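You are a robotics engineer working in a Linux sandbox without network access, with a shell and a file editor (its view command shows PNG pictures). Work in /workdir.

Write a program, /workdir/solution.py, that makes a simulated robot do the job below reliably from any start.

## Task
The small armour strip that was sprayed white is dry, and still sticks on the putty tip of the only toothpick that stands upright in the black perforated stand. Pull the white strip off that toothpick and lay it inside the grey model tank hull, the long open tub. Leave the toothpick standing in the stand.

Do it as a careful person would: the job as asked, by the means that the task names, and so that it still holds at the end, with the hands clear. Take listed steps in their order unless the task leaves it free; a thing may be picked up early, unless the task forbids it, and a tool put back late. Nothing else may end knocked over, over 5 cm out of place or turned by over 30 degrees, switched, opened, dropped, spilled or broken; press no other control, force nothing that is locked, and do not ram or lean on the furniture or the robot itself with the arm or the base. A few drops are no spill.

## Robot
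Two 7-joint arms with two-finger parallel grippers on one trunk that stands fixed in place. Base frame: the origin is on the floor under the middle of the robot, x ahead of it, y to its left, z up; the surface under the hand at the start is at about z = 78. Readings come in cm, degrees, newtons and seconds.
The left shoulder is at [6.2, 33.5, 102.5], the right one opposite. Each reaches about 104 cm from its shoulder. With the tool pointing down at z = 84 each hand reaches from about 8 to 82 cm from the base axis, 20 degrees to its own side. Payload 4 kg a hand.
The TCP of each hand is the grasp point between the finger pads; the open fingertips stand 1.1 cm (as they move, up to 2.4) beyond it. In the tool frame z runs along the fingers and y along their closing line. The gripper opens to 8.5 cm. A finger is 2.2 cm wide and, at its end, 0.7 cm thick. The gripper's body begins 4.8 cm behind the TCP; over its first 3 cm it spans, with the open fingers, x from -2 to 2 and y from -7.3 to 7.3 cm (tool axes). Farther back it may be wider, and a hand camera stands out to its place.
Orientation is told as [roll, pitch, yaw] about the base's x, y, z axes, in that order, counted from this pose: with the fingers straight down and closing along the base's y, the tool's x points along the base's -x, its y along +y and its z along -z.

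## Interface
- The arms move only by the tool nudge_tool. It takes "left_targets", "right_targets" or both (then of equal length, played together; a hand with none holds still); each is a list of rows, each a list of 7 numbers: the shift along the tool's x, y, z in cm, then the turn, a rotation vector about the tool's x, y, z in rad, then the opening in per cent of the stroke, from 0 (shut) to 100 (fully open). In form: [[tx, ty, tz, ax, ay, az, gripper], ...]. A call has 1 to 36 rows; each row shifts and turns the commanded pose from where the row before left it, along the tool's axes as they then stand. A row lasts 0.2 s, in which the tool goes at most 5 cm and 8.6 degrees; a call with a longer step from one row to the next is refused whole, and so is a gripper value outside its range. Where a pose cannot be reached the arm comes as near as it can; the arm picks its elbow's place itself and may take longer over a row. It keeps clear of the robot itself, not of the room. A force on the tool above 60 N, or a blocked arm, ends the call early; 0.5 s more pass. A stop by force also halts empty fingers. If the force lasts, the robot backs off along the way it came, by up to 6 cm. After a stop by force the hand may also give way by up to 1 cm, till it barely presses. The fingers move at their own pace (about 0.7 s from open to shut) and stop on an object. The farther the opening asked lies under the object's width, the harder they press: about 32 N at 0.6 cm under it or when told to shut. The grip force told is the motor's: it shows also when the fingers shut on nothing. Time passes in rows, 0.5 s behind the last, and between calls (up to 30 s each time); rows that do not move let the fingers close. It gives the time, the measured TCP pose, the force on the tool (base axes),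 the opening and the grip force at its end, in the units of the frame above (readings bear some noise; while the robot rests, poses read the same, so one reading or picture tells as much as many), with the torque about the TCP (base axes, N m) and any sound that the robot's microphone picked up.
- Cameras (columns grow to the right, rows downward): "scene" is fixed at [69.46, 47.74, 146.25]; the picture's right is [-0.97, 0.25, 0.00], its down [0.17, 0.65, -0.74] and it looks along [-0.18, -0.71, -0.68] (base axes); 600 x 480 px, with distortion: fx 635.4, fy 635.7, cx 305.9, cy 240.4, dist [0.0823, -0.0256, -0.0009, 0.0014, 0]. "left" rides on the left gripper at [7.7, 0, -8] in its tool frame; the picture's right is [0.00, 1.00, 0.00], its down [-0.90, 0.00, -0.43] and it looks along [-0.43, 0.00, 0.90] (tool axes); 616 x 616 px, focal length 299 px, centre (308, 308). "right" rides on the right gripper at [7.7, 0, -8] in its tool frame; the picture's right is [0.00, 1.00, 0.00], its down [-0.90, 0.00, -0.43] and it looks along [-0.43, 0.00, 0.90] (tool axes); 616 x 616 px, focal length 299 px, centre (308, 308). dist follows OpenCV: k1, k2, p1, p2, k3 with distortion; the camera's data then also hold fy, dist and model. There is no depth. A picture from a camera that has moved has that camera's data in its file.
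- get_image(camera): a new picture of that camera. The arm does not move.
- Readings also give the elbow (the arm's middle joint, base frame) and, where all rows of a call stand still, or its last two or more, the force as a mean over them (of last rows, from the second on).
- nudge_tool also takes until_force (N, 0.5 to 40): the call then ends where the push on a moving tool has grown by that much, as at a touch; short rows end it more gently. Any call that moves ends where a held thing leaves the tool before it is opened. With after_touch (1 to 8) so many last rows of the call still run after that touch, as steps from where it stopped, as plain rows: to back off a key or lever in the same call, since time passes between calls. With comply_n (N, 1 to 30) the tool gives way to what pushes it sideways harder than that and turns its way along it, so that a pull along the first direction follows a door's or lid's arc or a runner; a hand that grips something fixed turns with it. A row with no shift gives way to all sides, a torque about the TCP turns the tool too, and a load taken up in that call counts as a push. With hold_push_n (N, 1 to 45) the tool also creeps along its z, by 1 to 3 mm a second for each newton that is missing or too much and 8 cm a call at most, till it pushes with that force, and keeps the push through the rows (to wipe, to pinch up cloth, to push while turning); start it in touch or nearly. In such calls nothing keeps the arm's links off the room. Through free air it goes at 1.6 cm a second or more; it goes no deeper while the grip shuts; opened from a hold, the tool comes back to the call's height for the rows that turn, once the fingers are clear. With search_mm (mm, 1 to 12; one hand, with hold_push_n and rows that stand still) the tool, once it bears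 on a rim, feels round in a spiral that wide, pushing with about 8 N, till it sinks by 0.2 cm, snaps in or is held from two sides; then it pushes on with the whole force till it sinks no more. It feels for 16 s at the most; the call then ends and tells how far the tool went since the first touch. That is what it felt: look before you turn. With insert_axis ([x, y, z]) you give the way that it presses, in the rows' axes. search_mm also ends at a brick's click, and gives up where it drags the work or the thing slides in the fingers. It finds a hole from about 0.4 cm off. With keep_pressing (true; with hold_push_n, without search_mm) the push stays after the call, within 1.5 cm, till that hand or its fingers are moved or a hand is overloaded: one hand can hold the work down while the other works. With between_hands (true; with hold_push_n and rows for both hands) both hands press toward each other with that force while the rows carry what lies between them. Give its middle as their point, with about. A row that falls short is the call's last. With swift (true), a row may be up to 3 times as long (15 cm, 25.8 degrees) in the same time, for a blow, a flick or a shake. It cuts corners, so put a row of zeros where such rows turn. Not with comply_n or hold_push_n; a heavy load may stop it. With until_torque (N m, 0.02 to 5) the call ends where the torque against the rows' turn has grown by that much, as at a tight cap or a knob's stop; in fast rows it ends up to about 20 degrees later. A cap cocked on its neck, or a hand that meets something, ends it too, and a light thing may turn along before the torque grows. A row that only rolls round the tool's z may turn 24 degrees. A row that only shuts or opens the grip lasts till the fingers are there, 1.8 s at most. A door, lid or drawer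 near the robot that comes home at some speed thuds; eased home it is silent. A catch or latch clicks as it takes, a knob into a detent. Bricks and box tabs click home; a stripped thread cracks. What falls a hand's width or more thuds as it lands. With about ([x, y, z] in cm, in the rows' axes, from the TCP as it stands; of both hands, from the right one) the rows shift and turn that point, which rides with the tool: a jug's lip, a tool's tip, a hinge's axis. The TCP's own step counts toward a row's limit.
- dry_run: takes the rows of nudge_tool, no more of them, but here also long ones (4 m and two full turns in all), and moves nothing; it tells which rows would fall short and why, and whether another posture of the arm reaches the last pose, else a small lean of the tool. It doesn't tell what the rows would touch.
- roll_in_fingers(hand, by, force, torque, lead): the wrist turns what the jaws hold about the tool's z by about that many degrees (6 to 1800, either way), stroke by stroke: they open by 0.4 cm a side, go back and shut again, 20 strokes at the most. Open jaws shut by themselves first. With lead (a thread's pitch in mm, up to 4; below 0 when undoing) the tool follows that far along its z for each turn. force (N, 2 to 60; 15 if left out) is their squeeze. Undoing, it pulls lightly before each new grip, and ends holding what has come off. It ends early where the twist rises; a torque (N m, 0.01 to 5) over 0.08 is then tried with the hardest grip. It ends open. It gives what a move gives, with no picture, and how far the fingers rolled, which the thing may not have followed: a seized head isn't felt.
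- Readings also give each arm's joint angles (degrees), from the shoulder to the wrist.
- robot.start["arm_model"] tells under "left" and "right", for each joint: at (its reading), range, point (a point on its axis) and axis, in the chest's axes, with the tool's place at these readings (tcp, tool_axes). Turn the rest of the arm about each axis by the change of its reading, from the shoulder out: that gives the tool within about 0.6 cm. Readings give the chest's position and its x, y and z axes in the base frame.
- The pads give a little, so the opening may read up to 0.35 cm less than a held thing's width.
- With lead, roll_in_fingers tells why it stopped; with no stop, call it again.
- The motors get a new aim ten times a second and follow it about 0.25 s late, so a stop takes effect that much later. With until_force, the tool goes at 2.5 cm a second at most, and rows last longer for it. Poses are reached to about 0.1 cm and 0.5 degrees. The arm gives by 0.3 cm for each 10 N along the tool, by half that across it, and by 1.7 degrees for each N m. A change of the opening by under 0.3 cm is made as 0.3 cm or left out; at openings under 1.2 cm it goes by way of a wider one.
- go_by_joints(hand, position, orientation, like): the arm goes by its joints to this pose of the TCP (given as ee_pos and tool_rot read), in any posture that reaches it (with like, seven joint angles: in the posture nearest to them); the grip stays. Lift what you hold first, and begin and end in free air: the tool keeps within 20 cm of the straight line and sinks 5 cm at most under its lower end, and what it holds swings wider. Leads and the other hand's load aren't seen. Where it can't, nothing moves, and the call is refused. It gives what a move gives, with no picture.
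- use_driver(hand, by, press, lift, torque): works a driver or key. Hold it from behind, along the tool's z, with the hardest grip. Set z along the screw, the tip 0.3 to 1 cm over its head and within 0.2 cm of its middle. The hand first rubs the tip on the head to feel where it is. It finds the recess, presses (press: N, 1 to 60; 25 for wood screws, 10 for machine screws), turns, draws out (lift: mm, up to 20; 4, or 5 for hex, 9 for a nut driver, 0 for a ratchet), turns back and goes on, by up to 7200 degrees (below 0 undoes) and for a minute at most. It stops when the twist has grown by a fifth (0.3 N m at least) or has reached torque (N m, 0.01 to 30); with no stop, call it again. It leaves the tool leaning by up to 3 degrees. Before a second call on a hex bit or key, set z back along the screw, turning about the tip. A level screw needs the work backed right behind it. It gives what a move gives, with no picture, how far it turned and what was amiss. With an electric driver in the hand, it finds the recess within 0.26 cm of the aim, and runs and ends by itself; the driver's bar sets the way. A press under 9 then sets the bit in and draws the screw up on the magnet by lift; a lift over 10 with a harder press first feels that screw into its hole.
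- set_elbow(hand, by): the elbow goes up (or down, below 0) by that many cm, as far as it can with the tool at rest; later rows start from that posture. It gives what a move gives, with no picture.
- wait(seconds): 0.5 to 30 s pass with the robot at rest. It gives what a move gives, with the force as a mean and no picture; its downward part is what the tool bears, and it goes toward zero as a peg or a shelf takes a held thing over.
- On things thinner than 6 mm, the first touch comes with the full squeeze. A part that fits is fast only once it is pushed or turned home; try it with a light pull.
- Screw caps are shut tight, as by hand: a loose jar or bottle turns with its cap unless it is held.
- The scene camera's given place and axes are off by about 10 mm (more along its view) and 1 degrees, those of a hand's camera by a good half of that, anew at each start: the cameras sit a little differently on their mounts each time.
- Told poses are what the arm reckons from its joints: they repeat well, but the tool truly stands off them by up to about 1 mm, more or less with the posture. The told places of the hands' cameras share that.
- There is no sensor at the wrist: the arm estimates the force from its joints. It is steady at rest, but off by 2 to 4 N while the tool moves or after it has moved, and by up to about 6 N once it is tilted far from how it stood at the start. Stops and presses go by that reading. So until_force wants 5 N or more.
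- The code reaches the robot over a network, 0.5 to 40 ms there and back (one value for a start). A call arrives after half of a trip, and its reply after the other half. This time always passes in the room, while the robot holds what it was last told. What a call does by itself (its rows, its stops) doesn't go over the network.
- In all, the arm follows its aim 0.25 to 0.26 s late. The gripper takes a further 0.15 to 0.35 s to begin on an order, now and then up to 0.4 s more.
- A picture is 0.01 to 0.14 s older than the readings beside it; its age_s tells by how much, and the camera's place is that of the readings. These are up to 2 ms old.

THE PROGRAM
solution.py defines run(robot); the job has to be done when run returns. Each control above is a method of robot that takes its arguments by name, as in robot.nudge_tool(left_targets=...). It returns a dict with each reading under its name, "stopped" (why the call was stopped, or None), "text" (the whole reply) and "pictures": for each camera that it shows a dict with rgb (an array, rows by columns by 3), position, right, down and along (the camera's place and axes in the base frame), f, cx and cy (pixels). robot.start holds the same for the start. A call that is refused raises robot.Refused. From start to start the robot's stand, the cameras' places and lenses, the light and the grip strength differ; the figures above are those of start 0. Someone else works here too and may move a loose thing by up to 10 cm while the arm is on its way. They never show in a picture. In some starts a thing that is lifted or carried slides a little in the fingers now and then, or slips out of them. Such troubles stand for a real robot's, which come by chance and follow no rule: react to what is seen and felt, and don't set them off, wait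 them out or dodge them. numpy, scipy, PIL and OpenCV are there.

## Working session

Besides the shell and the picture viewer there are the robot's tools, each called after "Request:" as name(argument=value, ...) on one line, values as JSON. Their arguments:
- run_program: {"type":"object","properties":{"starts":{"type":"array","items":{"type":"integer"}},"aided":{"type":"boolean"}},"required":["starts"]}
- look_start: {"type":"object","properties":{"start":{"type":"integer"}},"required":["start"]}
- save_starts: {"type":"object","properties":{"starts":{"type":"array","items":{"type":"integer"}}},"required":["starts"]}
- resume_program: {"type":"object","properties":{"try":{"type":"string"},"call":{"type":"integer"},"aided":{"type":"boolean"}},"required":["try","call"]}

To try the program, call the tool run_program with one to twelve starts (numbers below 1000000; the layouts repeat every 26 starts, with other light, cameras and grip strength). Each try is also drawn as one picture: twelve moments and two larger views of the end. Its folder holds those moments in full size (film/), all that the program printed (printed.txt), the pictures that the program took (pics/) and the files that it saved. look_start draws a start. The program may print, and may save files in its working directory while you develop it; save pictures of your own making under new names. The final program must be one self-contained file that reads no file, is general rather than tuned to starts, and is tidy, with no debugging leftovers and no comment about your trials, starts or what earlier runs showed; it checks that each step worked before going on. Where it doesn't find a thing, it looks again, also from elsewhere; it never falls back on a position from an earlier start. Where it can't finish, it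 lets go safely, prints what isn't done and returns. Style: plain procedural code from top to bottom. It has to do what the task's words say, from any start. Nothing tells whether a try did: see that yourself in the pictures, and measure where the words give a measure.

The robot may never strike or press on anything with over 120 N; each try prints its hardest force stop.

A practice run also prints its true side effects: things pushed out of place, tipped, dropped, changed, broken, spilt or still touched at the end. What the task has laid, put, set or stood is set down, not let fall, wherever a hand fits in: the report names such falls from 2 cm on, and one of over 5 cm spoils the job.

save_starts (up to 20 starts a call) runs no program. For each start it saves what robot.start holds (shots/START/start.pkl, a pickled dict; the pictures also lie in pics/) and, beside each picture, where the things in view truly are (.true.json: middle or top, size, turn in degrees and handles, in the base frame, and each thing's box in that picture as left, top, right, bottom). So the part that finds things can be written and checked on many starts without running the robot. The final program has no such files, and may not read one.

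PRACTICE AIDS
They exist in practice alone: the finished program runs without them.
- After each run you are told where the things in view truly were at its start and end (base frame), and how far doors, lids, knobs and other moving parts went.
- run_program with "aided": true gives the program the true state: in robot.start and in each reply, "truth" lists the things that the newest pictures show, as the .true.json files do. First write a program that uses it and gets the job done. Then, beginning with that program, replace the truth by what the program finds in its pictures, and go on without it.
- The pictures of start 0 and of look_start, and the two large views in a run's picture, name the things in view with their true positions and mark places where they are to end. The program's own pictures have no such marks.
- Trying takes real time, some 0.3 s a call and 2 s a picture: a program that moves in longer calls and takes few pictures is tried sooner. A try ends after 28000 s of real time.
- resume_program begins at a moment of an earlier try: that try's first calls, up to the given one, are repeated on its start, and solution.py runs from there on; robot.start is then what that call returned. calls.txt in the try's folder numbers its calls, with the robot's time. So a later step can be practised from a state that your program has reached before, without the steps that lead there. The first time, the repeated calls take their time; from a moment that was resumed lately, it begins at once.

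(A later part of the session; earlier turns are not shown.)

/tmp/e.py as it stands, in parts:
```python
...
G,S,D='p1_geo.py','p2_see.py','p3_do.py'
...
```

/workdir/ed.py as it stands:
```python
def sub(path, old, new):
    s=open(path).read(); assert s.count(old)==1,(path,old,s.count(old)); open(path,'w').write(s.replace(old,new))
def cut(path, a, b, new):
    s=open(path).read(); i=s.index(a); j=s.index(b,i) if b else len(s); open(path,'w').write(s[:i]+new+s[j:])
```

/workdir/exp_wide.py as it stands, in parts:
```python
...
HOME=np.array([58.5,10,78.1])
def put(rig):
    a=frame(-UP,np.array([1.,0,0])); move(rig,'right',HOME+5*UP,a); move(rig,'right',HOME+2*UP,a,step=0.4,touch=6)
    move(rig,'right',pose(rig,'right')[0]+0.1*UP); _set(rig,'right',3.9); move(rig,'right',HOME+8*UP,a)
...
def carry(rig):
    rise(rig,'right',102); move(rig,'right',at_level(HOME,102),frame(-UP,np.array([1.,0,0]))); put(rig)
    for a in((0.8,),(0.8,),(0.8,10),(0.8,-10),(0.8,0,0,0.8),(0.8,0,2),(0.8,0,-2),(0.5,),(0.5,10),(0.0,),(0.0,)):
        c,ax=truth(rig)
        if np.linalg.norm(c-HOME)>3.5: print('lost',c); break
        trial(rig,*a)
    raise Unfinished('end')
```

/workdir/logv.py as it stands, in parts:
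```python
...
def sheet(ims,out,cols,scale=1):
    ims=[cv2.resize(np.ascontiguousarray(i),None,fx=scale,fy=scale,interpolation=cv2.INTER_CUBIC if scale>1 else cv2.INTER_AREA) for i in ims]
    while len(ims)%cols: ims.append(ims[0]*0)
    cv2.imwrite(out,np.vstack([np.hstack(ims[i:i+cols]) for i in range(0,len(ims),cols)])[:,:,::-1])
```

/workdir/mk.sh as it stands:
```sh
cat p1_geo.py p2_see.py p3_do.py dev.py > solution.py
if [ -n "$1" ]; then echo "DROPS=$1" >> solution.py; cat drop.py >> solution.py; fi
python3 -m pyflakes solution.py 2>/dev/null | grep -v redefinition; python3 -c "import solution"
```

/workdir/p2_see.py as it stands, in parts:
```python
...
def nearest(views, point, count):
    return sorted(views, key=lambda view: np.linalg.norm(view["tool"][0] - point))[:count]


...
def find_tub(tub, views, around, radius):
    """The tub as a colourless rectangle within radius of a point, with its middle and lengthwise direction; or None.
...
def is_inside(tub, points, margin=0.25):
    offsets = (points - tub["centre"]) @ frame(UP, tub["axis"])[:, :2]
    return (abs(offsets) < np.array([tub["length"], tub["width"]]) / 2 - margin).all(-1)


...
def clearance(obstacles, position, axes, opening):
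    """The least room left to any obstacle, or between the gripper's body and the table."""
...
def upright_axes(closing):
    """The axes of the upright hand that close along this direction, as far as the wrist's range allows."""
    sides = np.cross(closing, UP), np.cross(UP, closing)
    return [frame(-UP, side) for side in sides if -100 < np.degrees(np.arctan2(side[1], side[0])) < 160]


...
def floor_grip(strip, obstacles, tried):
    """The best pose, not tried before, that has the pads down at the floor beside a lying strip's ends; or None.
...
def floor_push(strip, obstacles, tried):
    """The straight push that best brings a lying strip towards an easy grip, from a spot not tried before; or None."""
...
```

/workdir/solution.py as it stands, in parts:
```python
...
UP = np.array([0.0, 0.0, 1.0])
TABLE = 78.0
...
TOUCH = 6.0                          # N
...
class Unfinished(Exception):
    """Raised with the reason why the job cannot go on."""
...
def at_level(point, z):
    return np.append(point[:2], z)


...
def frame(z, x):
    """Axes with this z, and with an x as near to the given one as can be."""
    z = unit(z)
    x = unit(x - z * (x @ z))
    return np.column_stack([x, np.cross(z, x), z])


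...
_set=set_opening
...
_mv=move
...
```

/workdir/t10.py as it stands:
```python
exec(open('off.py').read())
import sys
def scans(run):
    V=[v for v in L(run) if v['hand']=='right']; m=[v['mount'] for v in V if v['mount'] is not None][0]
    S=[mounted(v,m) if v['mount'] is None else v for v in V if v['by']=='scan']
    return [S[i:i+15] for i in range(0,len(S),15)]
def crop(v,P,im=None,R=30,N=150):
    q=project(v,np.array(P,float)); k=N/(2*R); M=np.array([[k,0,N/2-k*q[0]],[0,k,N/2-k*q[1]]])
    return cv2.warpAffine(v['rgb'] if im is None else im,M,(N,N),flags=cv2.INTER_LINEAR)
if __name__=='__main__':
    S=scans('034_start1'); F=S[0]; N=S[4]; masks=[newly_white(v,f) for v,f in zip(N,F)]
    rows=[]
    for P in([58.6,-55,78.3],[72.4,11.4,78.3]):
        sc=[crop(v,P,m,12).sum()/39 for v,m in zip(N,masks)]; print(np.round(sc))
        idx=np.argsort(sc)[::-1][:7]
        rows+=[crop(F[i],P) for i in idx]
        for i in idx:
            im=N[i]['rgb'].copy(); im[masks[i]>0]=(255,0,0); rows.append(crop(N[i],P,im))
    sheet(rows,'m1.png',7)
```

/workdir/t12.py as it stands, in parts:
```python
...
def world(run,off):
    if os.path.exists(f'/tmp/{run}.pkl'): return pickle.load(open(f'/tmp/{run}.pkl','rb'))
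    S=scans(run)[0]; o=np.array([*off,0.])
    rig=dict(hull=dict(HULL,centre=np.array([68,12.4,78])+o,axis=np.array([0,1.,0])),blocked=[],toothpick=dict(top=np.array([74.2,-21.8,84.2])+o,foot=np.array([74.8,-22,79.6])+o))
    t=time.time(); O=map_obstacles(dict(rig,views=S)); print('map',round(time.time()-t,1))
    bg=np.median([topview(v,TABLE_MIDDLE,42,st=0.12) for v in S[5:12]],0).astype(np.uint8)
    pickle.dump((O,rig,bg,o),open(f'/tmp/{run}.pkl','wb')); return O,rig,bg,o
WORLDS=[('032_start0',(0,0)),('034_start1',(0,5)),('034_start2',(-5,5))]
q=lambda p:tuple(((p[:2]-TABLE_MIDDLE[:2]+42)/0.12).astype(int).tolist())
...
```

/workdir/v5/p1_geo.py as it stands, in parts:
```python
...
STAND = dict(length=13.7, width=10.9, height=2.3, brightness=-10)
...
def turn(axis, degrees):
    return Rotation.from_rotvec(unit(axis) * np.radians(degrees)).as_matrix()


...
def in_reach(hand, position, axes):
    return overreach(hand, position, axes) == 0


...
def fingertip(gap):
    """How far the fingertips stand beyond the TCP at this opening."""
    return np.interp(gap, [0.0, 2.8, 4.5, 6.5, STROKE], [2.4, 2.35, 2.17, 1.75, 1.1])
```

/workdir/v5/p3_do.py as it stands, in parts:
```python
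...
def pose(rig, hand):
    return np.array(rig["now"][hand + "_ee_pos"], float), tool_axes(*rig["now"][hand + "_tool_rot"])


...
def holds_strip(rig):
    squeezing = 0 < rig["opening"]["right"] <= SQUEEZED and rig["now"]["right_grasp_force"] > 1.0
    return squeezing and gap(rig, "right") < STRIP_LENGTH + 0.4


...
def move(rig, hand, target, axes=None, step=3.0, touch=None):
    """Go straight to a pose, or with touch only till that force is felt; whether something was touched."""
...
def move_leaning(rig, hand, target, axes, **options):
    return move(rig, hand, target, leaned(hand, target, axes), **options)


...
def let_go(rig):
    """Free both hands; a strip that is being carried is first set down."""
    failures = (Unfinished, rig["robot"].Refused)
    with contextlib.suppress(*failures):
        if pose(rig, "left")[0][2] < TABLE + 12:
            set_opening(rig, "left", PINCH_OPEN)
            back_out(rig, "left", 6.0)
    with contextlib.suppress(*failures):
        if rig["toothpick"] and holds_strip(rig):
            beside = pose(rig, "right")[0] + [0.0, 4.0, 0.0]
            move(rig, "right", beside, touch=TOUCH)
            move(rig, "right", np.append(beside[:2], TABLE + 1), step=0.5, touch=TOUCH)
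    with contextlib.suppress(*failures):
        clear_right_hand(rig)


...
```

Request:
run_program(starts=[21], aided=true)

```text
start 21: the program ran to its end; ended at 129 s after 89 calls; force stops 0; side effects: airbrush was pushed out of place; picture: runs/053_start21/film.png
truly, at the start (base frame, cm): toothpick with putty middle [69.5, -16.9, 81.3], turned -10.0 degrees; airbrush trigger middle [55.5, 0.4, 92.0], turned to -0.0 degrees (shut 0.0, open 22.0); airbrush middle [54.1, -0.5, 90.8], turned -134.0 degrees; airbrush needle stop middle [49.5, -5.5, 93.9], turned to 0.0 degrees (shut 0.0, open 270.0); model stowage box middle [51.0, 25.0, 79.0], turned -80.0 degrees; airbrush holder middle [52.7, -3.6, 85.2], turned -90.0 degrees; toothpick with putty middle [59.9, 6.1, 78.3], turned 59.0 degrees; small bent armour plate middle [62.4, 4.1, 78.5], turned 59.0 degrees; model tank hull middle [63.0, 17.4, 79.6], turned -90.0 degrees; mixing cup middle [59.0, 28.5, 80.0], turned -90.0 degrees; long side armour plate middle [50.3, 31.9, 78.2], turned -84.0 degrees; braided air hose middle [52.3, -28.0, 79.9]; paint jar cap middle [67.0, 29.5, 82.6], turned -98.0 degrees; mixing cup middle [58.0, 34.5, 80.0], turned -90.0 degrees; airbrush cup lid middle [58.0, -17.5, 78.5], turned -90.0 degrees; paint jar middle [67.0, 29.5, 80.5], turned -98.0 degrees
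truly, at the end (base frame, cm): toothpick with putty middle [69.5, -16.9, 81.3], turned -10.0 degrees; airbrush trigger middle [52.8, -1.2, 89.8], turned to -0.0 degrees (shut 0.0, open 22.0); airbrush middle [52.4, -1.3, 87.8], turned -143.0 degrees; painted armour strip middle [58.2, 10.0, 78.2], turned -91.0 degrees; model tank hull middle [64.4, 18.9, 79.6], turned -79.0 degrees; toothpick with putty middle [59.9, 6.1, 78.3], turned 59.0 degrees; small bent armour plate middle [62.4, 4.1, 78.5], turned 59.0 degrees; paint jar cap middle [67.0, 29.5, 82.6], turned -98.0 degrees; model stowage box middle [51.0, 25.0, 79.0], turned -80.0 degrees; mixing cup middle [58.5, 29.1, 80.0], turned -86.0 degrees; airbrush needle stop middle [46.8, -5.6, 85.3], turned to 0.0 degrees (shut 0.0, open 270.0); paint jar middle [67.0, 29.5, 80.5], turned -98.0 degrees; airbrush holder middle [52.7, -3.7, 85.2], turned -91.0 degrees; mixing cup middle [58.0, 34.5, 80.0], turned -90.0 degrees; paint jar cap middle [68.2, 35.3, 82.6], turned -86.0 degrees; long side armour plate middle [50.3, 31.9, 78.2], turned -84.0 degrees
truly, parts that move: airbrush trigger turns from 0 (shut) to 22 (open) degrees: -0 at the start, -0 to -0 on the way, -0 at the end; airbrush needle stop turns from 0 (shut) to 270 (open) degrees: 0 at the start, 0 to 0 on the way, 0 at the end; pressure knob turns from 0 (shut) to 300 (open) degrees: 150 at the start, 150 to 150 on the way, 150 at the end; compressor switch turns from -12 (shut) to 12 (open) degrees: 12 at the start, 12 to 12 on the way, 12 at the end; shaker cup slides from 0 (shut) to 4 (open) mm: -0 at the start, -0 to -0 on the way, -0 at the end; turntable platter turns from 0 (shut) to 360 (open) degrees: 0 at the start, 0 to 0 on the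 way, 0 at the end; extractor switch turns from -12 (shut) to 12 (open) degrees: -12 at the start, -12 to -12 on the way, -12 at the end
r 2.75 18.8; l 0.2 18.7; Not done: the strip isn't laid in the hull; the right hand can't reach [58.2 10.  81.2].
```

Request:
run_program(starts=[0], aided=true)

```text
start 0: the program ran to its end; ended at 109 s after 77 calls; force stops 0; side effects: none; picture: runs/054_start0/film.png
truly, at the start (base frame, cm): toothpick with putty middle [74.5, -21.9, 81.3], turned -10.0 degrees; airbrush needle stop middle [54.5, -10.5, 93.9], turned to 0.0 degrees (shut 0.0, open 270.0); airbrush trigger middle [60.5, -4.7, 92.0], turned to -0.0 degrees (shut 0.0, open 22.0); airbrush middle [59.1, -5.5, 90.8], turned -134.0 degrees; braided air hose middle [57.3, -33.0, 79.9]; model stowage box middle [56.0, 20.0, 79.0], turned -80.0 degrees; airbrush cup lid middle [63.0, -22.5, 78.5], turned -90.0 degrees; airbrush holder middle [57.7, -8.6, 85.2], turned -90.0 degrees; toothpick with putty middle [64.9, 1.1, 78.3], turned 59.0 degrees; long side armour plate middle [55.3, 26.9, 78.2], turned -84.0 degrees; painted armour strip middle [73.4, -21.6, 84.3], turned -10.0 degrees; model tank hull middle [68.0, 12.4, 79.6], turned -90.0 degrees; mixing cup middle [64.0, 23.5, 80.0], turned -90.0 degrees; small bent armour plate middle [67.4, -0.9, 78.5], turned 59.0 degrees; spray-out pot middle [73.0, -33.0, 82.3], turned -90.0 degrees; perforated parts stand middle [72.0, -19.4, 79.2], turned -90.0 degrees
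truly, at the end (base frame, cm): toothpick with putty middle [74.5, -21.9, 81.3], turned -11.0 degrees; airbrush trigger middle [60.5, -4.7, 92.0], turned to -0.0 degrees (shut 0.0, open 22.0); airbrush middle [59.1, -5.5, 90.8], turned -134.0 degrees; model tank hull middle [68.0, 12.4, 79.6], turned -90.0 degrees; model stowage box middle [56.0, 20.0, 79.0], turned -80.0 degrees; toothpick with putty middle [64.9, 1.1, 78.3], turned 59.0 degrees; mixing cup middle [64.0, 23.5, 80.0], turned -90.0 degrees; small bent armour plate middle [67.4, -0.9, 78.5], turned 59.0 degrees; paint jar cap middle [72.0, 24.5, 82.6], turned -98.0 degrees; airbrush holder middle [57.7, -8.6, 85.2], turned -90.0 degrees; paint jar middle [72.0, 24.5, 80.5], turned -98.0 degrees; long side armour plate middle [55.3, 26.9, 78.2], turned -84.0 degrees; mixing cup middle [63.0, 29.5, 80.0], turned -90.0 degrees; painted armour strip middle [38.3, 6.8, 78.2], turned -180.0 degrees; paint jar cap middle [73.2, 30.3, 82.6], turned -86.0 degrees; paint jar middle [73.2, 30.3, 80.5], turned -86.0 degrees
truly, parts that move: airbrush needle stop turns from 0 (shut) to 270 (open) degrees: 0 at the start, 0 to 0 on the way, 0 at the end; airbrush trigger turns from 0 (shut) to 22 (open) degrees: -0 at the start, -0 to -0 on the way, -0 at the end; pressure knob turns from 0 (shut) to 300 (open) degrees: 150 at the start, 150 to 150 on the way, 150 at the end; shaker cup slides from 0 (shut) to 4 (open) mm: -0 at the start, -0 to -0 on the way, -0 at the end; compressor switch turns from -12 (shut) to 12 (open) degrees: 12 at the start, 12 to 12 on the way, 12 at the end; turntable platter turns from 0 (shut) to 360 (open) degrees: 0 at the start, 0 to 0 on the way, 0 at the end; extractor switch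 turns from -12 (shut) to 12 (open) degrees: -12 at the start, -12 to -12 on the way, -12 at the end
r 2.77 18.0; l 0.18 25.1; Not done: the strip isn't laid in the hull; the right hand can't reach [ 58.5  10.  102. ].
```

```bash
cd /workdir && tail -14 runs/054_start0/calls.txt; tail -22 runs/053_start21/calls.txt | tr '\n' ';'; head -c 600 runs/033_start0/printed.txt; grep -n "def carry" -A4 runs/033_start0/solution.py | tail -6 | cut -c1-200
```

```text
64 82.0 s nudge_tool
65 82.0 s get_image
66 83.0 s nudge_tool
67 84.7 s nudge_tool
68 86.6 s nudge_tool
69 89.3 s nudge_tool
70 92.4 s nudge_tool
71 92.5 s get_image
72 96.6 s nudge_tool
73 100.9 s nudge_tool
74 104.4 s nudge_tool
75 105.1 s nudge_tool
76 106.8 s nudge_tool
77 108.6 s nudge_tool
68 87.1 s nudge_tool;69 89.9 s nudge_tool;70 93.0 s nudge_tool;71 93.0 s get_image;72 97.0 s nudge_tool;73 101.5 s nudge_tool;74 104.8 s nudge_tool;75 107.1 s nudge_tool;76 109.6 s nudge_tool;77 110.5 s nudge_tool;78 112.3 s nudge_tool;79 113.4 s nudge_tool;80 113.4 s get_image;81 113.5 s get_image;82 116.8 s nudge_tool;83 117.8 s nudge_tool;84 119.4 s nudge_tool;85 121.3 s nudge_tool;86 123.1 s nudge_tool;87 124.8 s nudge_tool;88 126.8 s nudge_tool;89 129.3 s nudge_tool;{'centre': array([ 75.5, -14.3,  79.4]), 'yaw': 128.0, 'tilt': 118, 'stand': [[72.0, -19.4, 79.2]]}
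hold (-2, -2) [ 0.07  0.02 -1.  ] dz 0.02 [ 0.4 -1.1  0. ] [0.  0.4 2.8] [-0.1  0.2  4.1]  -0.17 [3.4 1.7 4.3] 
  -> [-1.4 -1.3  0.3] 1 106 [[70.8, -20.4, 79.2]]
deep (-2, 0) [ 0.03  0.01 -1.  ] dz -0.62 [0.8 0.2 2.9] [0.5 1.3 6.5] [0.1 1.  8. ]  -0.62 [1.8 2.  6.2] 
  -> [-2.1 -0.7 -0.3] 0 118 [[69.0, -20.6, 79.2]]
hold (2.5, 0) [ 0.  0. -1.] dz -0.33 [-0.3  0.2  1.1] [-0.2  0.4  2.8] [-0.7  0.2  4.9]  -0.33 [-0.1  2.1  4.2] 
  -> [ 1.7 -0.3  0. ] -11 118 [[70.7, -20.5, 79.2]]
deep (-2, -1) [ 0941:def carry(rig, height):
942-    """Bring the strip abreast of the hull at this height, and from there to a little over its place."""
943-    start, present = pose(rig, "right")
944-    position, axes = laying_pose(rig["hull"])
945-    if height < CROSSING_HEIGHT:
```

View /workdir/runs/054_start0/film.png

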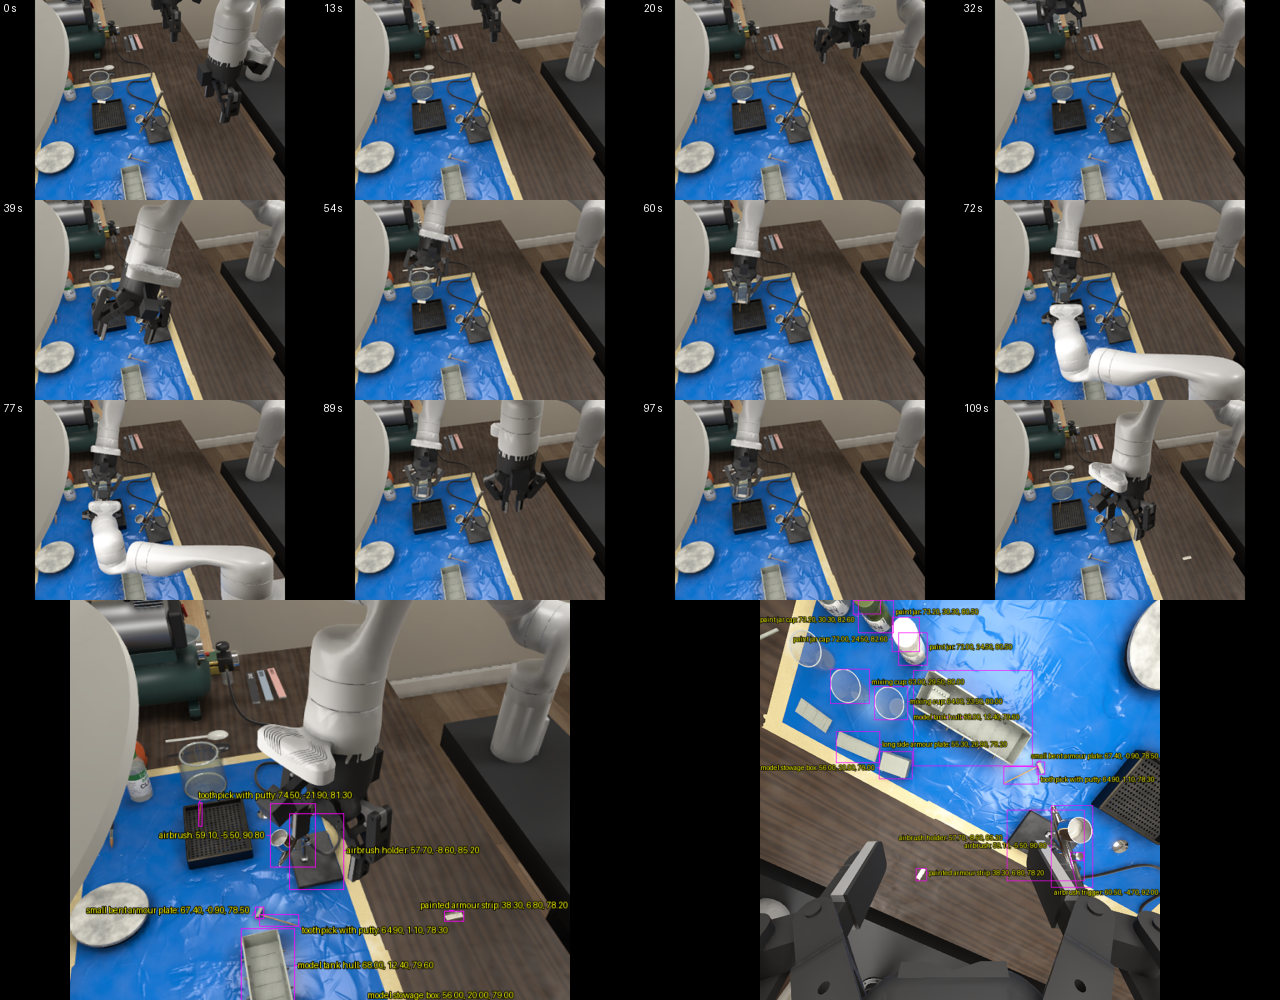

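```bash
cd /workdir && python3 - <<'EOF'
from ed import *
sub('p3_do.py','''    with contextlib.suppress(*failures):
        if rig["toothpick"] and holds_strip(rig):
            beside = pose(rig, "right")[0] + [0.0, 4.0, 0.0]
            move(rig, "right", beside, touch=TOUCH)
            move(rig, "right", np.append(beside[:2], TABLE + 1), step=0.5, touch=TOUCH)
''','''    for shift in ((0.0, 4.0, 0.0), (TABLE + 1 - pose(rig, "right")[0][2]) * UP):
        with contextlib.suppress(*failures):
            if rig["toothpick"] and holds_strip(rig):
                position, axes = pose(rig, "right")
                move_leaning(rig, "right", position + shift, axes, step=0.5, touch=TOUCH)
''')
sub('exp_wide.py',"move(rig,'right',at_level(HOME,102),frame(-UP,np.array([1.,0,0]))); put(rig)","move_leaning(rig,'right',at_level(HOME,102),frame(-UP,np.array([1.,0,0]))); put(rig)")
EOF
bash mk.sh; cat exp_wide.py >> solution.py; python3 -c "import solution"
```

```text
(no output)
```

Request:
run_program(starts=[0], aided=true)

```text
start 0: the program ran to its end; ended at 238 s after 189 calls; force stops 0; side effects: none; picture: runs/055_start0/film.png
truly, at the start (base frame, cm): toothpick with putty middle [74.5, -21.9, 81.3], turned -10.0 degrees; airbrush needle stop middle [54.5, -10.5, 93.9], turned to 0.0 degrees (shut 0.0, open 270.0); airbrush trigger middle [60.5, -4.7, 92.0], turned to -0.0 degrees (shut 0.0, open 22.0); airbrush middle [59.1, -5.5, 90.8], turned -134.0 degrees; braided air hose middle [57.3, -33.0, 79.9]; model stowage box middle [56.0, 20.0, 79.0], turned -80.0 degrees; airbrush cup lid middle [63.0, -22.5, 78.5], turned -90.0 degrees; airbrush holder middle [57.7, -8.6, 85.2], turned -90.0 degrees; toothpick with putty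 middle [64.9, 1.1, 78.3], turned 59.0 degrees; long side armour plate middle [55.3, 26.9, 78.2], turned -84.0 degrees; painted armour strip middle [73.4, -21.6, 84.3], turned -10.0 degrees; model tank hull middle [68.0, 12.4, 79.6], turned -90.0 degrees; mixing cup middle [64.0, 23.5, 80.0], turned -90.0 degrees; small bent armour plate middle [67.4, -0.9, 78.5], turned 59.0 degrees; spray-out pot middle [73.0, -33.0, 82.3], turned -90.0 degrees; perforated parts stand middle [72.0, -19.4, 79.2], turned -90.0 degrees
truly, at the end (base frame, cm): toothpick with putty middle [74.4, -21.9, 81.3], turned -11.0 degrees; airbrush trigger middle [60.5, -4.7, 92.0], turned to -0.0 degrees (shut 0.0, open 22.0); airbrush middle [59.1, -5.5, 90.8], turned -134.0 degrees; painted armour strip middle [63.7, 8.7, 78.2], turned -110.0 degrees; model tank hull middle [68.0, 12.4, 79.6], turned -90.0 degrees; toothpick with putty middle [64.9, 1.1, 78.3], turned 59.0 degrees; model stowage box middle [56.0, 20.0, 79.0], turned -80.0 degrees; mixing cup middle [64.0, 23.5, 80.0], turned -90.0 degrees; small bent armour plate middle [67.4, -0.9, 78.5], turned 59.0 degrees; paint jar cap middle [72.0, 24.5, 82.6], turned -98.0 degrees; paint jar middle [72.0, 24.5, 80.5], turned -98.0 degrees; mixing cup middle [63.0, 29.5, 80.0], turned -90.0 degrees; airbrush holder middle [57.7, -8.6, 85.2], turned -90.0 degrees; long side armour plate middle [55.3, 26.9, 78.2], turned -84.0 degrees; paint jar cap middle [73.2, 30.3, 82.6], turned -86.0 degrees; paint jar middle [73.2, 30.3, 80.5], turned -86.0 degrees
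truly, parts that move: airbrush needle stop turns from 0 (shut) to 270 (open) degrees: 0 at the start, 0 to 0 on the way, 0 at the end; airbrush trigger turns from 0 (shut) to 22 (open) degrees: -0 at the start, -0 to -0 on the way, -0 at the end; pressure knob turns from 0 (shut) to 300 (open) degrees: 150 at the start, 150 to 150 on the way, 150 at the end; shaker cup slides from 0 (shut) to 4 (open) mm: -0 at the start, -0 to -0 on the way, -0 at the end; compressor switch turns from -12 (shut) to 12 (open) degrees: 12 at the start, 12 to 12 on the way, 12 at the end; turntable platter turns from 0 (shut) to 360 (open) degrees: 0 at the start, 0 to 0 on the way, 0 at the end; extractor switch turns from -12 (shut) to 12 (open) degrees: -12 at the start, -12 to -12 on the way, -12 at the end
r 2.77 18.0; l 0.18 25.5; 
0.8/0/0/0 A [58.3 10. ] dz-0.03 0.81 1 (0.81, 0.8); 
0.8/0/0/0 A [58.4 10. ] dz-0.06 0.85 1 (0.85, 0.3); 
0.8/10/0/0 A [58.6 10. ] dz-0.03 0.89 0 (0.89, 0.1); 
0.8/-10/0/0 A [59.   9.9] dz-0.04 0.78 0 (0.78, 0.0); 
0.8/0/0/0.8 A [59.4  9.8] dz-0.03 0.93 6 (0.93, 4.9); 
0.8/0/2/0 A [59.6  9.8] dz0.02 0.93 3 (0.93, 2.6); 
0.8/0/-2/0 A [59.8  9.9] dz0.02 0.78 0 (0.78, 0.0); 
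0.5/0/0/0 A [60.   9.8] dz-0.04 0.48 0 SLIP; 
0.5/10/0/0 A [61.7  9.6] dz-0.02 0.59 0 (0.59, 0.1); lost [63.7  8.7 78.2]
Not done: the strip isn't laid in the hull; end.
```

```bash
cd /workdir && cat > t33.py <<'EOF'
import os; os.environ['OMP_NUM_THREADS']='1'; os.environ['OPENBLAS_NUM_THREADS']='1'
exec(open('t12.py').read().split("if __name__=='__main__':\n  ims")[0])
cv2.setNumThreads(0)
from multiprocessing import Pool
run,off=WORLDS[int(sys.argv[1])]
O,rig,bg,o=world(run,off); S=scans(run)[0]
stand=find_tub(STAND,nearest(S,rig['toothpick']['foot'],9),rig['toothpick']['foot'],9)
O=O[np.linalg.norm(O[:,:2]-stand['centre'][:2],axis=1)<30]
def twist(s):
    floor=s['centre']-0.2*UP
    for ang in (20,-20,35,-35,50,-50,70,-70,90,-90):
      for sh in (0,0.4,-0.4,0.8,-0.8):
        c=floor+sh*s['axis']; ax=turn(UP,ang)@s['axis']; s2=dict(s,centre=c-sh*ax+0.2*UP,axis=ax)
        for up in upright_axes(np.cross(UP,s['axis'])):
            p=c+fingertip(1.3)*UP
            if clearance(O,p,up,2.2)>0 and all(clearance(O,p,turn(UP,a)@up,1.3)>0 for a in np.linspace(0,ang,6)) and in_reach('right',p+3*UP,up) and floor_grip(s2,O,[]): return True
    return False
def job(k):
    r=np.random.default_rng(k)
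    while True:
        c=stand['centre']+[r.uniform(-7,7),r.uniform(-5,7),1.5]; ax=turn(UP,r.uniform(0,180))[:,0]
        if is_inside(stand,c) and np.linalg.norm(O[O[:,2]<80.5,None,:2]-(c+np.outer([-1,0,1],ax))[:,:2],axis=2).min()>0.6: break
    s=dict(centre=c,axis=ax,length=2.8)
    if floor_grip(s,O,[]): return s,0
    return s,1+twist(s)+2*bool(floor_push(s,O,[]))
with Pool(2) as P: R=P.map(job,range(int(sys.argv[2])),1)
print('direct,stuck,twist only,push only,both',np.bincount([k for s,k in R]))
around=stand['centre'][:2]; im=np.full((600,600,3),60,np.uint8); q=lambda p:tuple(((p[:2]-around+9)/0.03).astype(int).tolist())
for p in O[O[:,2]<85]: cv2.circle(im,q(p),2,(0,0,200),-1)
for s,k in R: cv2.line(im,q(s['centre']-s['axis']*1.2),q(s['centre']+s['axis']*1.2),[(0,130,0),(255,0,255),(255,255,0),(80,160,255),(255,255,255)][k],2)
sheet([im[::-1]],'m1.png',1,1)
EOF
time python3 t33.py 0 150
```

```text
direct,stuck,twist only,push only,both [74 21  3 33 19]
real	2m26.354s
user	4m44.933s
sys	0m0.591s
```

View /workdir/m1.png

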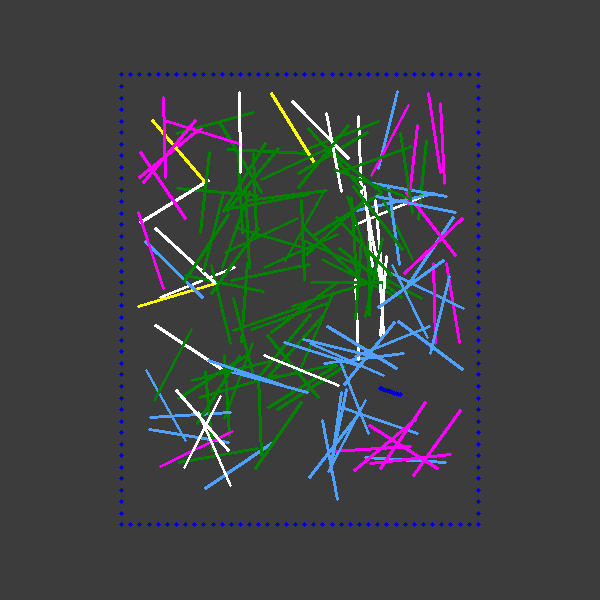

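```bash
cd /workdir && cat > exp_tray.py <<'EOF'

def truth(rig):
    for cam in('right','scene'):
        A=rig['robot'].get_image(camera=cam)['truth']
        T=[t for t in A if 'strip' in t['name']]; S=[t for t in A if 'stand' in t['name']]
        if T and S: return np.array(T[0]['centre'],float),T[0]['yaw'],np.array(S[0]['centre'],float)
    raise Unfinished('unseen')
A0=frame(-UP,np.array([1.,0,0]))
def trial(rig,lift,step=0.5,lean=0):
    c,yaw,st=truth(rig); ax=turn(UP,yaw)[:,0]; f=np.cross(UP,ax); goal=st+[-1.5,1.5,0]; f*=np.sign(f@(goal-c))
    axes=turn(np.cross(UP,f),lean)@frame(-UP,ax*np.sign(ax[0]))
    p=at_level(c-1.9*f,79.3)-2.4*axes[:,2]; rig['opening']['right']=0.0
    _mv(rig,'right',at_level(p,85.5),axes); _mv(rig,'right',p+0.8*UP,axes,touch=12); _mv(rig,'right',p-1.0*UP,axes,step=0.3,touch=6)
    q=pose(rig,'right')[0]; _mv(rig,'right',q+lift*UP); z1=pose(rig,'right')[0][2]-q[2]
    t=_mv(rig,'right',q+lift*UP+3.4*f,step=step,touch=12); z2=pose(rig,'right')[0][2]-q[2]
    _mv(rig,'right',pose(rig,'right')[0]-0.4*f+0.2*UP); _mv(rig,'right',at_level(goal,87),A0); _set(rig,'right',6.0)
    c2,yaw2,st2=truth(rig)
    print(f"\n{lift}/{step}/{lean} {'A' if c[2]<79.55 else 'L'} z{q[2]:.2f} {z1:.2f} {z2:.2f} {t} strip {(c2-c)@f:.1f} {(c2-c)@ax:.1f} {(yaw2-yaw+90)%180-90:.0f} stand {(st2-st)@f:.1f}",end='; ')
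    return np.linalg.norm((c2-st2)[:2]-[-1.5,1.5])<3.2 and abs(np.cos(np.radians(yaw2)))>0.6
def carry(rig):
    H=np.array([70.5,-16.5,0]); move(rig,'right',at_level(H,87),A0); move(rig,'right',at_level(H,80),A0,step=0.4,touch=6)
    move(rig,'right',pose(rig,'right')[0]+0.1*UP); _set(rig,'right',3.9); move(rig,'right',at_level(H,87),A0)
    for a in TRIALS:
        if not trial(rig,*a): break
    raise Unfinished('end')
EOF
bash mk.sh; (echo "TRIALS=[(0.0,),(0.03,),(0.03,),(0.06,),(0.06,),(0.1,),(0.1,),(0.15,),(0.15,),(0.2,),(0.2,),(0.3,),(0.3,)]"; cat exp_tray.py) >> solution.py; python3 -c "import solution"
```

```text
(no output)
```

Request:
run_program(starts=[0], aided=true)

```text
start 0: the program ran to its end; ended at 131 s after 90 calls; force stops 0; side effects: none; picture: runs/056_start0/film.png
truly, at the start (base frame, cm): toothpick with putty middle [74.5, -21.9, 81.3], turned -10.0 degrees; airbrush needle stop middle [54.5, -10.5, 93.9], turned to 0.0 degrees (shut 0.0, open 270.0); airbrush trigger middle [60.5, -4.7, 92.0], turned to -0.0 degrees (shut 0.0, open 22.0); airbrush middle [59.1, -5.5, 90.8], turned -134.0 degrees; braided air hose middle [57.3, -33.0, 79.9]; model stowage box middle [56.0, 20.0, 79.0], turned -80.0 degrees; airbrush cup lid middle [63.0, -22.5, 78.5], turned -90.0 degrees; airbrush holder middle [57.7, -8.6, 85.2], turned -90.0 degrees; toothpick with putty middle [64.9, 1.1, 78.3], turned 59.0 degrees; long side armour plate middle [55.3, 26.9, 78.2], turned -84.0 degrees; painted armour strip middle [73.4, -21.6, 84.3], turned -10.0 degrees; model tank hull middle [68.0, 12.4, 79.6], turned -90.0 degrees; mixing cup middle [64.0, 23.5, 80.0], turned -90.0 degrees; small bent armour plate middle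 [67.4, -0.9, 78.5], turned 59.0 degrees; spray-out pot middle [73.0, -33.0, 82.3], turned -90.0 degrees; perforated parts stand middle [72.0, -19.4, 79.2], turned -90.0 degrees
truly, at the end (base frame, cm): toothpick with putty middle [74.7, -21.5, 81.3], turned 2.0 degrees; airbrush trigger middle [60.5, -4.7, 92.0], turned to -0.0 degrees (shut 0.0, open 22.0); airbrush needle stop middle [54.5, -10.5, 93.9], turned to 0.0 degrees (shut 0.0, open 270.0); airbrush middle [59.1, -5.5, 90.8], turned -134.0 degrees; painted armour strip middle [73.1, -16.6, 79.4], turned -92.0 degrees; perforated parts stand middle [72.2, -19.3, 79.2], turned -90.0 degrees; cleaner bottle cap middle [85.0, -33.5, 88.9], turned -82.0 degrees; airbrush cup lid middle [63.0, -22.5, 78.5], turned -90.0 degrees; spray-out pot middle [73.0, -33.0, 82.3], turned -90.0 degrees; airbrush holder middle [57.7, -8.6, 85.2], turned -90.0 degrees; cleaner bottle middle [85.0, -33.5, 83.7], turned -82.0 degrees; small bent armour plate middle [67.4, -0.9, 78.5], turned 59.0 degrees; clogged filter middle [98.1, -20.0, 91.0], turned -90.0 degrees; braided air hose middle [57.3, -33.0, 79.9]; toothpick with putty middle [64.9, 1.1, 78.3], turned 59.0 degrees; turntable platter middle [89.2, -5.5, 79.9], turned to 0.0 degrees (shut 0.0, open 360.0)
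truly, parts that move: airbrush needle stop turns from 0 (shut) to 270 (open) degrees: 0 at the start, 0 to 0 on the way, 0 at the end; airbrush trigger turns from 0 (shut) to 22 (open) degrees: -0 at the start, -0 to -0 on the way, -0 at the end; pressure knob turns from 0 (shut) to 300 (open) degrees: 150 at the start, 150 to 150 on the way, 150 at the end; shaker cup slides from 0 (shut) to 4 (open) mm: -0 at the start, -0 to -0 on the way, -0 at the end; compressor switch turns from -12 (shut) to 12 (open) degrees: 12 at the start, 12 to 12 on the way, 12 at the end; turntable platter turns from 0 (shut) to 360 (open) degrees: 0 at the start, 0 to 0 on the way, 0 at the end; extractor switch turns from -12 (shut) to 12 (open) degrees: -12 at the start, -12 to -12 on the way, -12 at the end
r 2.77 17.8; l 0.18 25.4; 
0.0/0.5/0 A z81.62 0.00 -0.01 False strip 2.6 -0.0 -1 stand 0.2; Not done: the strip isn't laid in the hull; end.
```

```bash
cd /workdir && sed -i 's/^A0=frame(-UP,np.array(\[1.,0,0\]))/A0=frame(-UP,np.array([0,1.,0]))/' exp_tray.py && bash mk.sh; (echo "TRIALS=[(0.0,),(0.0,),(0.0,),(0.03,),(0.03,),(0.06,),(0.06,),(0.1,),(0.1,),(0.15,),(0.15,),(0.2,),(0.2,),(0.3,),(0.3,)]"; cat exp_tray.py) >> solution.py; python3 -c "import solution"
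```

```text
(no output)
```

Request:
run_program(starts=[0], aided=true)

```text
start 0: the program ran to its end; ended at 245 s after 160 calls; force stops 0; side effects: none; picture: runs/057_start0/film.png
truly, at the start (base frame, cm): toothpick with putty middle [74.5, -21.9, 81.3], turned -10.0 degrees; airbrush needle stop middle [54.5, -10.5, 93.9], turned to 0.0 degrees (shut 0.0, open 270.0); airbrush trigger middle [60.5, -4.7, 92.0], turned to -0.0 degrees (shut 0.0, open 22.0); airbrush middle [59.1, -5.5, 90.8], turned -134.0 degrees; braided air hose middle [57.3, -33.0, 79.9]; model stowage box middle [56.0, 20.0, 79.0], turned -80.0 degrees; airbrush cup lid middle [63.0, -22.5, 78.5], turned -90.0 degrees; airbrush holder middle [57.7, -8.6, 85.2], turned -90.0 degrees; toothpick with putty middle [64.9, 1.1, 78.3], turned 59.0 degrees; long side armour plate middle [55.3, 26.9, 78.2], turned -84.0 degrees; painted armour strip middle [73.4, -21.6, 84.3], turned -10.0 degrees; model tank hull middle [68.0, 12.4, 79.6], turned -90.0 degrees; mixing cup middle [64.0, 23.5, 80.0], turned -90.0 degrees; small bent armour plate middle [67.4, -0.9, 78.5], turned 59.0 degrees; spray-out pot middle [73.0, -33.0, 82.3], turned -90.0 degrees; perforated parts stand middle [72.0, -19.4, 79.2], turned -90.0 degrees
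truly, at the end (base frame, cm): toothpick with putty middle [75.7, -24.9, 81.3], turned -28.0 degrees; airbrush needle stop middle [54.5, -10.5, 93.9], turned to 0.0 degrees (shut 0.0, open 270.0); cleaner bottle cap middle [85.0, -33.5, 88.9], turned -82.0 degrees; airbrush trigger middle [60.5, -4.7, 92.0], turned to -0.0 degrees (shut 0.0, open 22.0); painted armour strip middle [72.5, -17.6, 79.4], turned 7.0 degrees; airbrush middle [59.1, -5.5, 90.8], turned -134.0 degrees; perforated parts stand middle [73.1, -22.7, 79.2], turned -88.0 degrees; spray-out pot middle [73.1, -33.8, 82.3], turned -92.0 degrees; airbrush cup lid middle [63.0, -22.5, 78.5], turned -90.0 degrees; cleaner bottle middle [85.0, -33.5, 83.7], turned -82.0 degrees; clogged filter middle [98.1, -20.0, 91.0], turned -90.0 degrees; braided air hose middle [57.3, -33.0, 79.9]; airbrush holder middle [57.7, -8.6, 85.2], turned -90.0 degrees; cement brush middle [90.4, -29.0, 78.5], turned 93.0 degrees; small bent armour plate middle [67.4, -0.9, 78.5], turned 59.0 degrees; paint brush middle [92.4, -29.0, 78.5], turned 90.0 degrees
truly, parts that move: airbrush needle stop turns from 0 (shut) to 270 (open) degrees: 0 at the start, 0 to 0 on the way, 0 at the end; airbrush trigger turns from 0 (shut) to 22 (open) degrees: -0 at the start, -0 to -0 on the way, -0 at the end; pressure knob turns from 0 (shut) to 300 (open) degrees: 150 at the start, 150 to 150 on the way, 150 at the end; shaker cup slides from 0 (shut) to 4 (open) mm: -0 at the start, -0 to -0 on the way, -0 at the end; compressor switch turns from -12 (shut) to 12 (open) degrees: 12 at the start, 12 to 12 on the way, 12 at the end; turntable platter turns from 0 (shut) to 360 (open) degrees: 0 at the start, 0 to 0 on the way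, 0 at the end; extractor switch turns from -12 (shut) to 12 (open) degrees: -12 at the start, -12 to -12 on the way, -12 at the end
r 2.77 17.9; l 0.18 25.1; 
0.0/0.5/0 A z81.65 0.00 0.07 False strip 2.3 0.3 0 stand 0.4; 
0.0/0.5/0 A z81.61 0.01 0.00 False strip 2.9 -0.1 8 stand 0.3; 
0.0/0.5/0 A z81.59 0.00 0.20 False strip 2.0 0.1 0 stand 0.7; 
0.03/0.5/0 A z81.63 -0.02 0.15 False strip 2.2 0.2 -2 stand 1.2; 
0.03/0.5/0 A z81.60 0.00 0.02 False strip 2.5 0.0 5 stand 0.2; 
0.06/0.5/0 A z81.60 0.01 0.23 False strip 2.1 -0.1 -6 stand 1.2; 
0.06/0.5/0 A z81.61 0.00 0.37 False strip 1.6 0.1 -9 stand 0.4; 
0.1/0.5/0 A z81.61 0.09 0.10 False strip 3.9 0.2 12 stand 0.0; Not done: the strip isn't laid in the hull; end.
```

```bash
cd /workdir && sed -i 's/\[-1.5,1.5,0\]/[-1.5,0.5,0]/; s/-\[-1.5,1.5\])<3.2/-[-1.5,0.5])<3.7/; s/H=np.array(\[70.5,-16.5,0\])/H=np.array([70.0,-17.5,0])/' exp_tray.py && bash mk.sh; (echo "TRIALS=[(0.1,),(0.1,),(0.15,),(0.15,),(0.2,),(0.2,),(0.3,),(0.3,),(0.1,0.2),(0.1,0.2),(0.15,0.2),(0.15,0.2),(0.25,0.2),(0.25,0.2),(0.1,0.5,10),(0.1,0.5,10),(0.2,0.5,10),(0.2,0.5,10)]"; cat exp_tray.py) >> solution.py; python3 -c "import solution"
```

```text
(no output)
```

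Request:
run_program(starts=[0], aided=true)

```text
start 0: the program ran to its end; ended at 418 s after 260 calls; force stops 0; side effects: none; picture: runs/058_start0/film.png
truly, at the start (base frame, cm): toothpick with putty middle [74.5, -21.9, 81.3], turned -10.0 degrees; airbrush needle stop middle [54.5, -10.5, 93.9], turned to 0.0 degrees (shut 0.0, open 270.0); airbrush trigger middle [60.5, -4.7, 92.0], turned to -0.0 degrees (shut 0.0, open 22.0); airbrush middle [59.1, -5.5, 90.8], turned -134.0 degrees; braided air hose middle [57.3, -33.0, 79.9]; model stowage box middle [56.0, 20.0, 79.0], turned -80.0 degrees; airbrush cup lid middle [63.0, -22.5, 78.5], turned -90.0 degrees; airbrush holder middle [57.7, -8.6, 85.2], turned -90.0 degrees; toothpick with putty middle [64.9, 1.1, 78.3], turned 59.0 degrees; long side armour plate middle [55.3, 26.9, 78.2], turned -84.0 degrees; painted armour strip middle [73.4, -21.6, 84.3], turned -10.0 degrees; model tank hull middle [68.0, 12.4, 79.6], turned -90.0 degrees; mixing cup middle [64.0, 23.5, 80.0], turned -90.0 degrees; small bent armour plate middle [67.4, -0.9, 78.5], turned 59.0 degrees; spray-out pot middle [73.0, -33.0, 82.3], turned -90.0 degrees; perforated parts stand middle [72.0, -19.4, 79.2], turned -90.0 degrees
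truly, at the end (base frame, cm): toothpick with putty middle [75.4, -23.9, 81.3], turned 5.0 degrees; airbrush needle stop middle [54.5, -10.5, 93.9], turned to 0.0 degrees (shut 0.0, open 270.0); cleaner bottle cap middle [85.0, -33.5, 88.9], turned -82.0 degrees; painted armour strip middle [71.5, -20.5, 79.4], turned 6.0 degrees; airbrush trigger middle [60.5, -4.7, 92.0], turned to -0.0 degrees (shut 0.0, open 22.0); perforated parts stand middle [72.8, -21.8, 79.2], turned -88.0 degrees; airbrush middle [59.1, -5.5, 90.8], turned -134.0 degrees; spray-out pot middle [73.3, -35.4, 82.3], turned -96.0 degrees; airbrush cup lid middle [63.0, -22.5, 78.5], turned -90.0 degrees; cleaner bottle middle [85.0, -33.5, 83.7], turned -82.0 degrees; braided air hose middle [57.3, -33.0, 79.9]; clogged filter middle [98.1, -20.0, 91.0], turned -90.0 degrees; airbrush holder middle [57.7, -8.6, 85.2], turned -90.0 degrees; cement brush middle [90.4, -29.0, 78.5], turned 93.0 degrees; small bent armour plate middle [67.4, -0.9, 78.5], turned 59.0 degrees; paint brush middle [92.4, -29.0, 78.5], turned 90.0 degrees
truly, parts that move: airbrush needle stop turns from 0 (shut) to 270 (open) degrees: 0 at the start, 0 to 0 on the way, 0 at the end; airbrush trigger turns from 0 (shut) to 22 (open) degrees: -0 at the start, -0 to -0 on the way, -0 at the end; pressure knob turns from 0 (shut) to 300 (open) degrees: 150 at the start, 150 to 150 on the way, 150 at the end; shaker cup slides from 0 (shut) to 4 (open) mm: -0 at the start, -0 to -0 on the way, -0 at the end; compressor switch turns from -12 (shut) to 12 (open) degrees: 12 at the start, 12 to 12 on the way, 12 at the end; turntable platter turns from 0 (shut) to 360 (open) degrees: 0 at the start, 0 to 0 on the way, 0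 at the end; extractor switch turns from -12 (shut) to 12 (open) degrees: -12 at the start, -12 to -12 on the way, -12 at the end
r 2.77 17.5; l 0.18 25.3; 
0.1/0.5/0 A z81.62 0.09 0.24 False strip 1.9 0.0 -1 stand 1.5; 
0.1/0.5/0 A z81.62 0.10 0.31 False strip 1.7 0.2 0 stand 1.3; 
0.15/0.5/0 A z81.59 0.14 0.36 False strip 0.9 0.0 1 stand 0.3; 
0.15/0.5/0 A z81.63 0.09 0.12 False strip 3.5 0.0 11 stand 0.0; 
0.2/0.5/0 A z82.05 0.23 0.10 False strip 0.0 0.1 -1 stand 0.0; 
0.2/0.5/0 A z81.63 0.19 0.21 False strip 2.2 0.1 -2 stand 0.8; 
0.3/0.5/0 A z81.61 0.29 0.24 False strip 0.6 0.1 -2 stand 0.1; 
0.3/0.5/0 A z81.61 0.25 0.35 False strip 0.7 0.0 0 stand 0.0; 
0.1/0.2/0 L z81.61 0.10 0.12 False strip 2.6 0.2 0 stand 0.0; 
0.1/0.2/0 A z82.56 0.19 0.03 False strip 0.0 0.0 0 stand 0.0; 
0.15/0.2/0 A z82.32 0.21 0.15 False strip 0.0 0.0 0 stand 0.0; 
0.15/0.2/0 A z82.31 0.16 0.14 False strip 0.0 0.0 0 stand 0.0; 
0.25/0.2/0 A z82.21 0.24 0.25 False strip 0.0 0.0 0 stand 0.0; 
0.25/0.2/0 A z81.62 0.21 0.23 False strip 1.8 0.1 0 stand 0.1; 
0.1/0.5/10 A z81.63 0.13 0.09 False strip 1.7 0.0 0 stand 0.2; 
0.1/0.5/10 A z81.65 0.10 0.00 False strip 2.7 0.1 0 stand 0.0; 
0.2/0.5/10 A z81.64 0.21 0.11 False strip 1.8 0.1 1 stand 0.6; 
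0.2/0.5/10 A z81.64 0.15 0.21 False strip 1.9 0.2 0 stand 0.6; Not done: the strip isn't laid in the hull; end.
```

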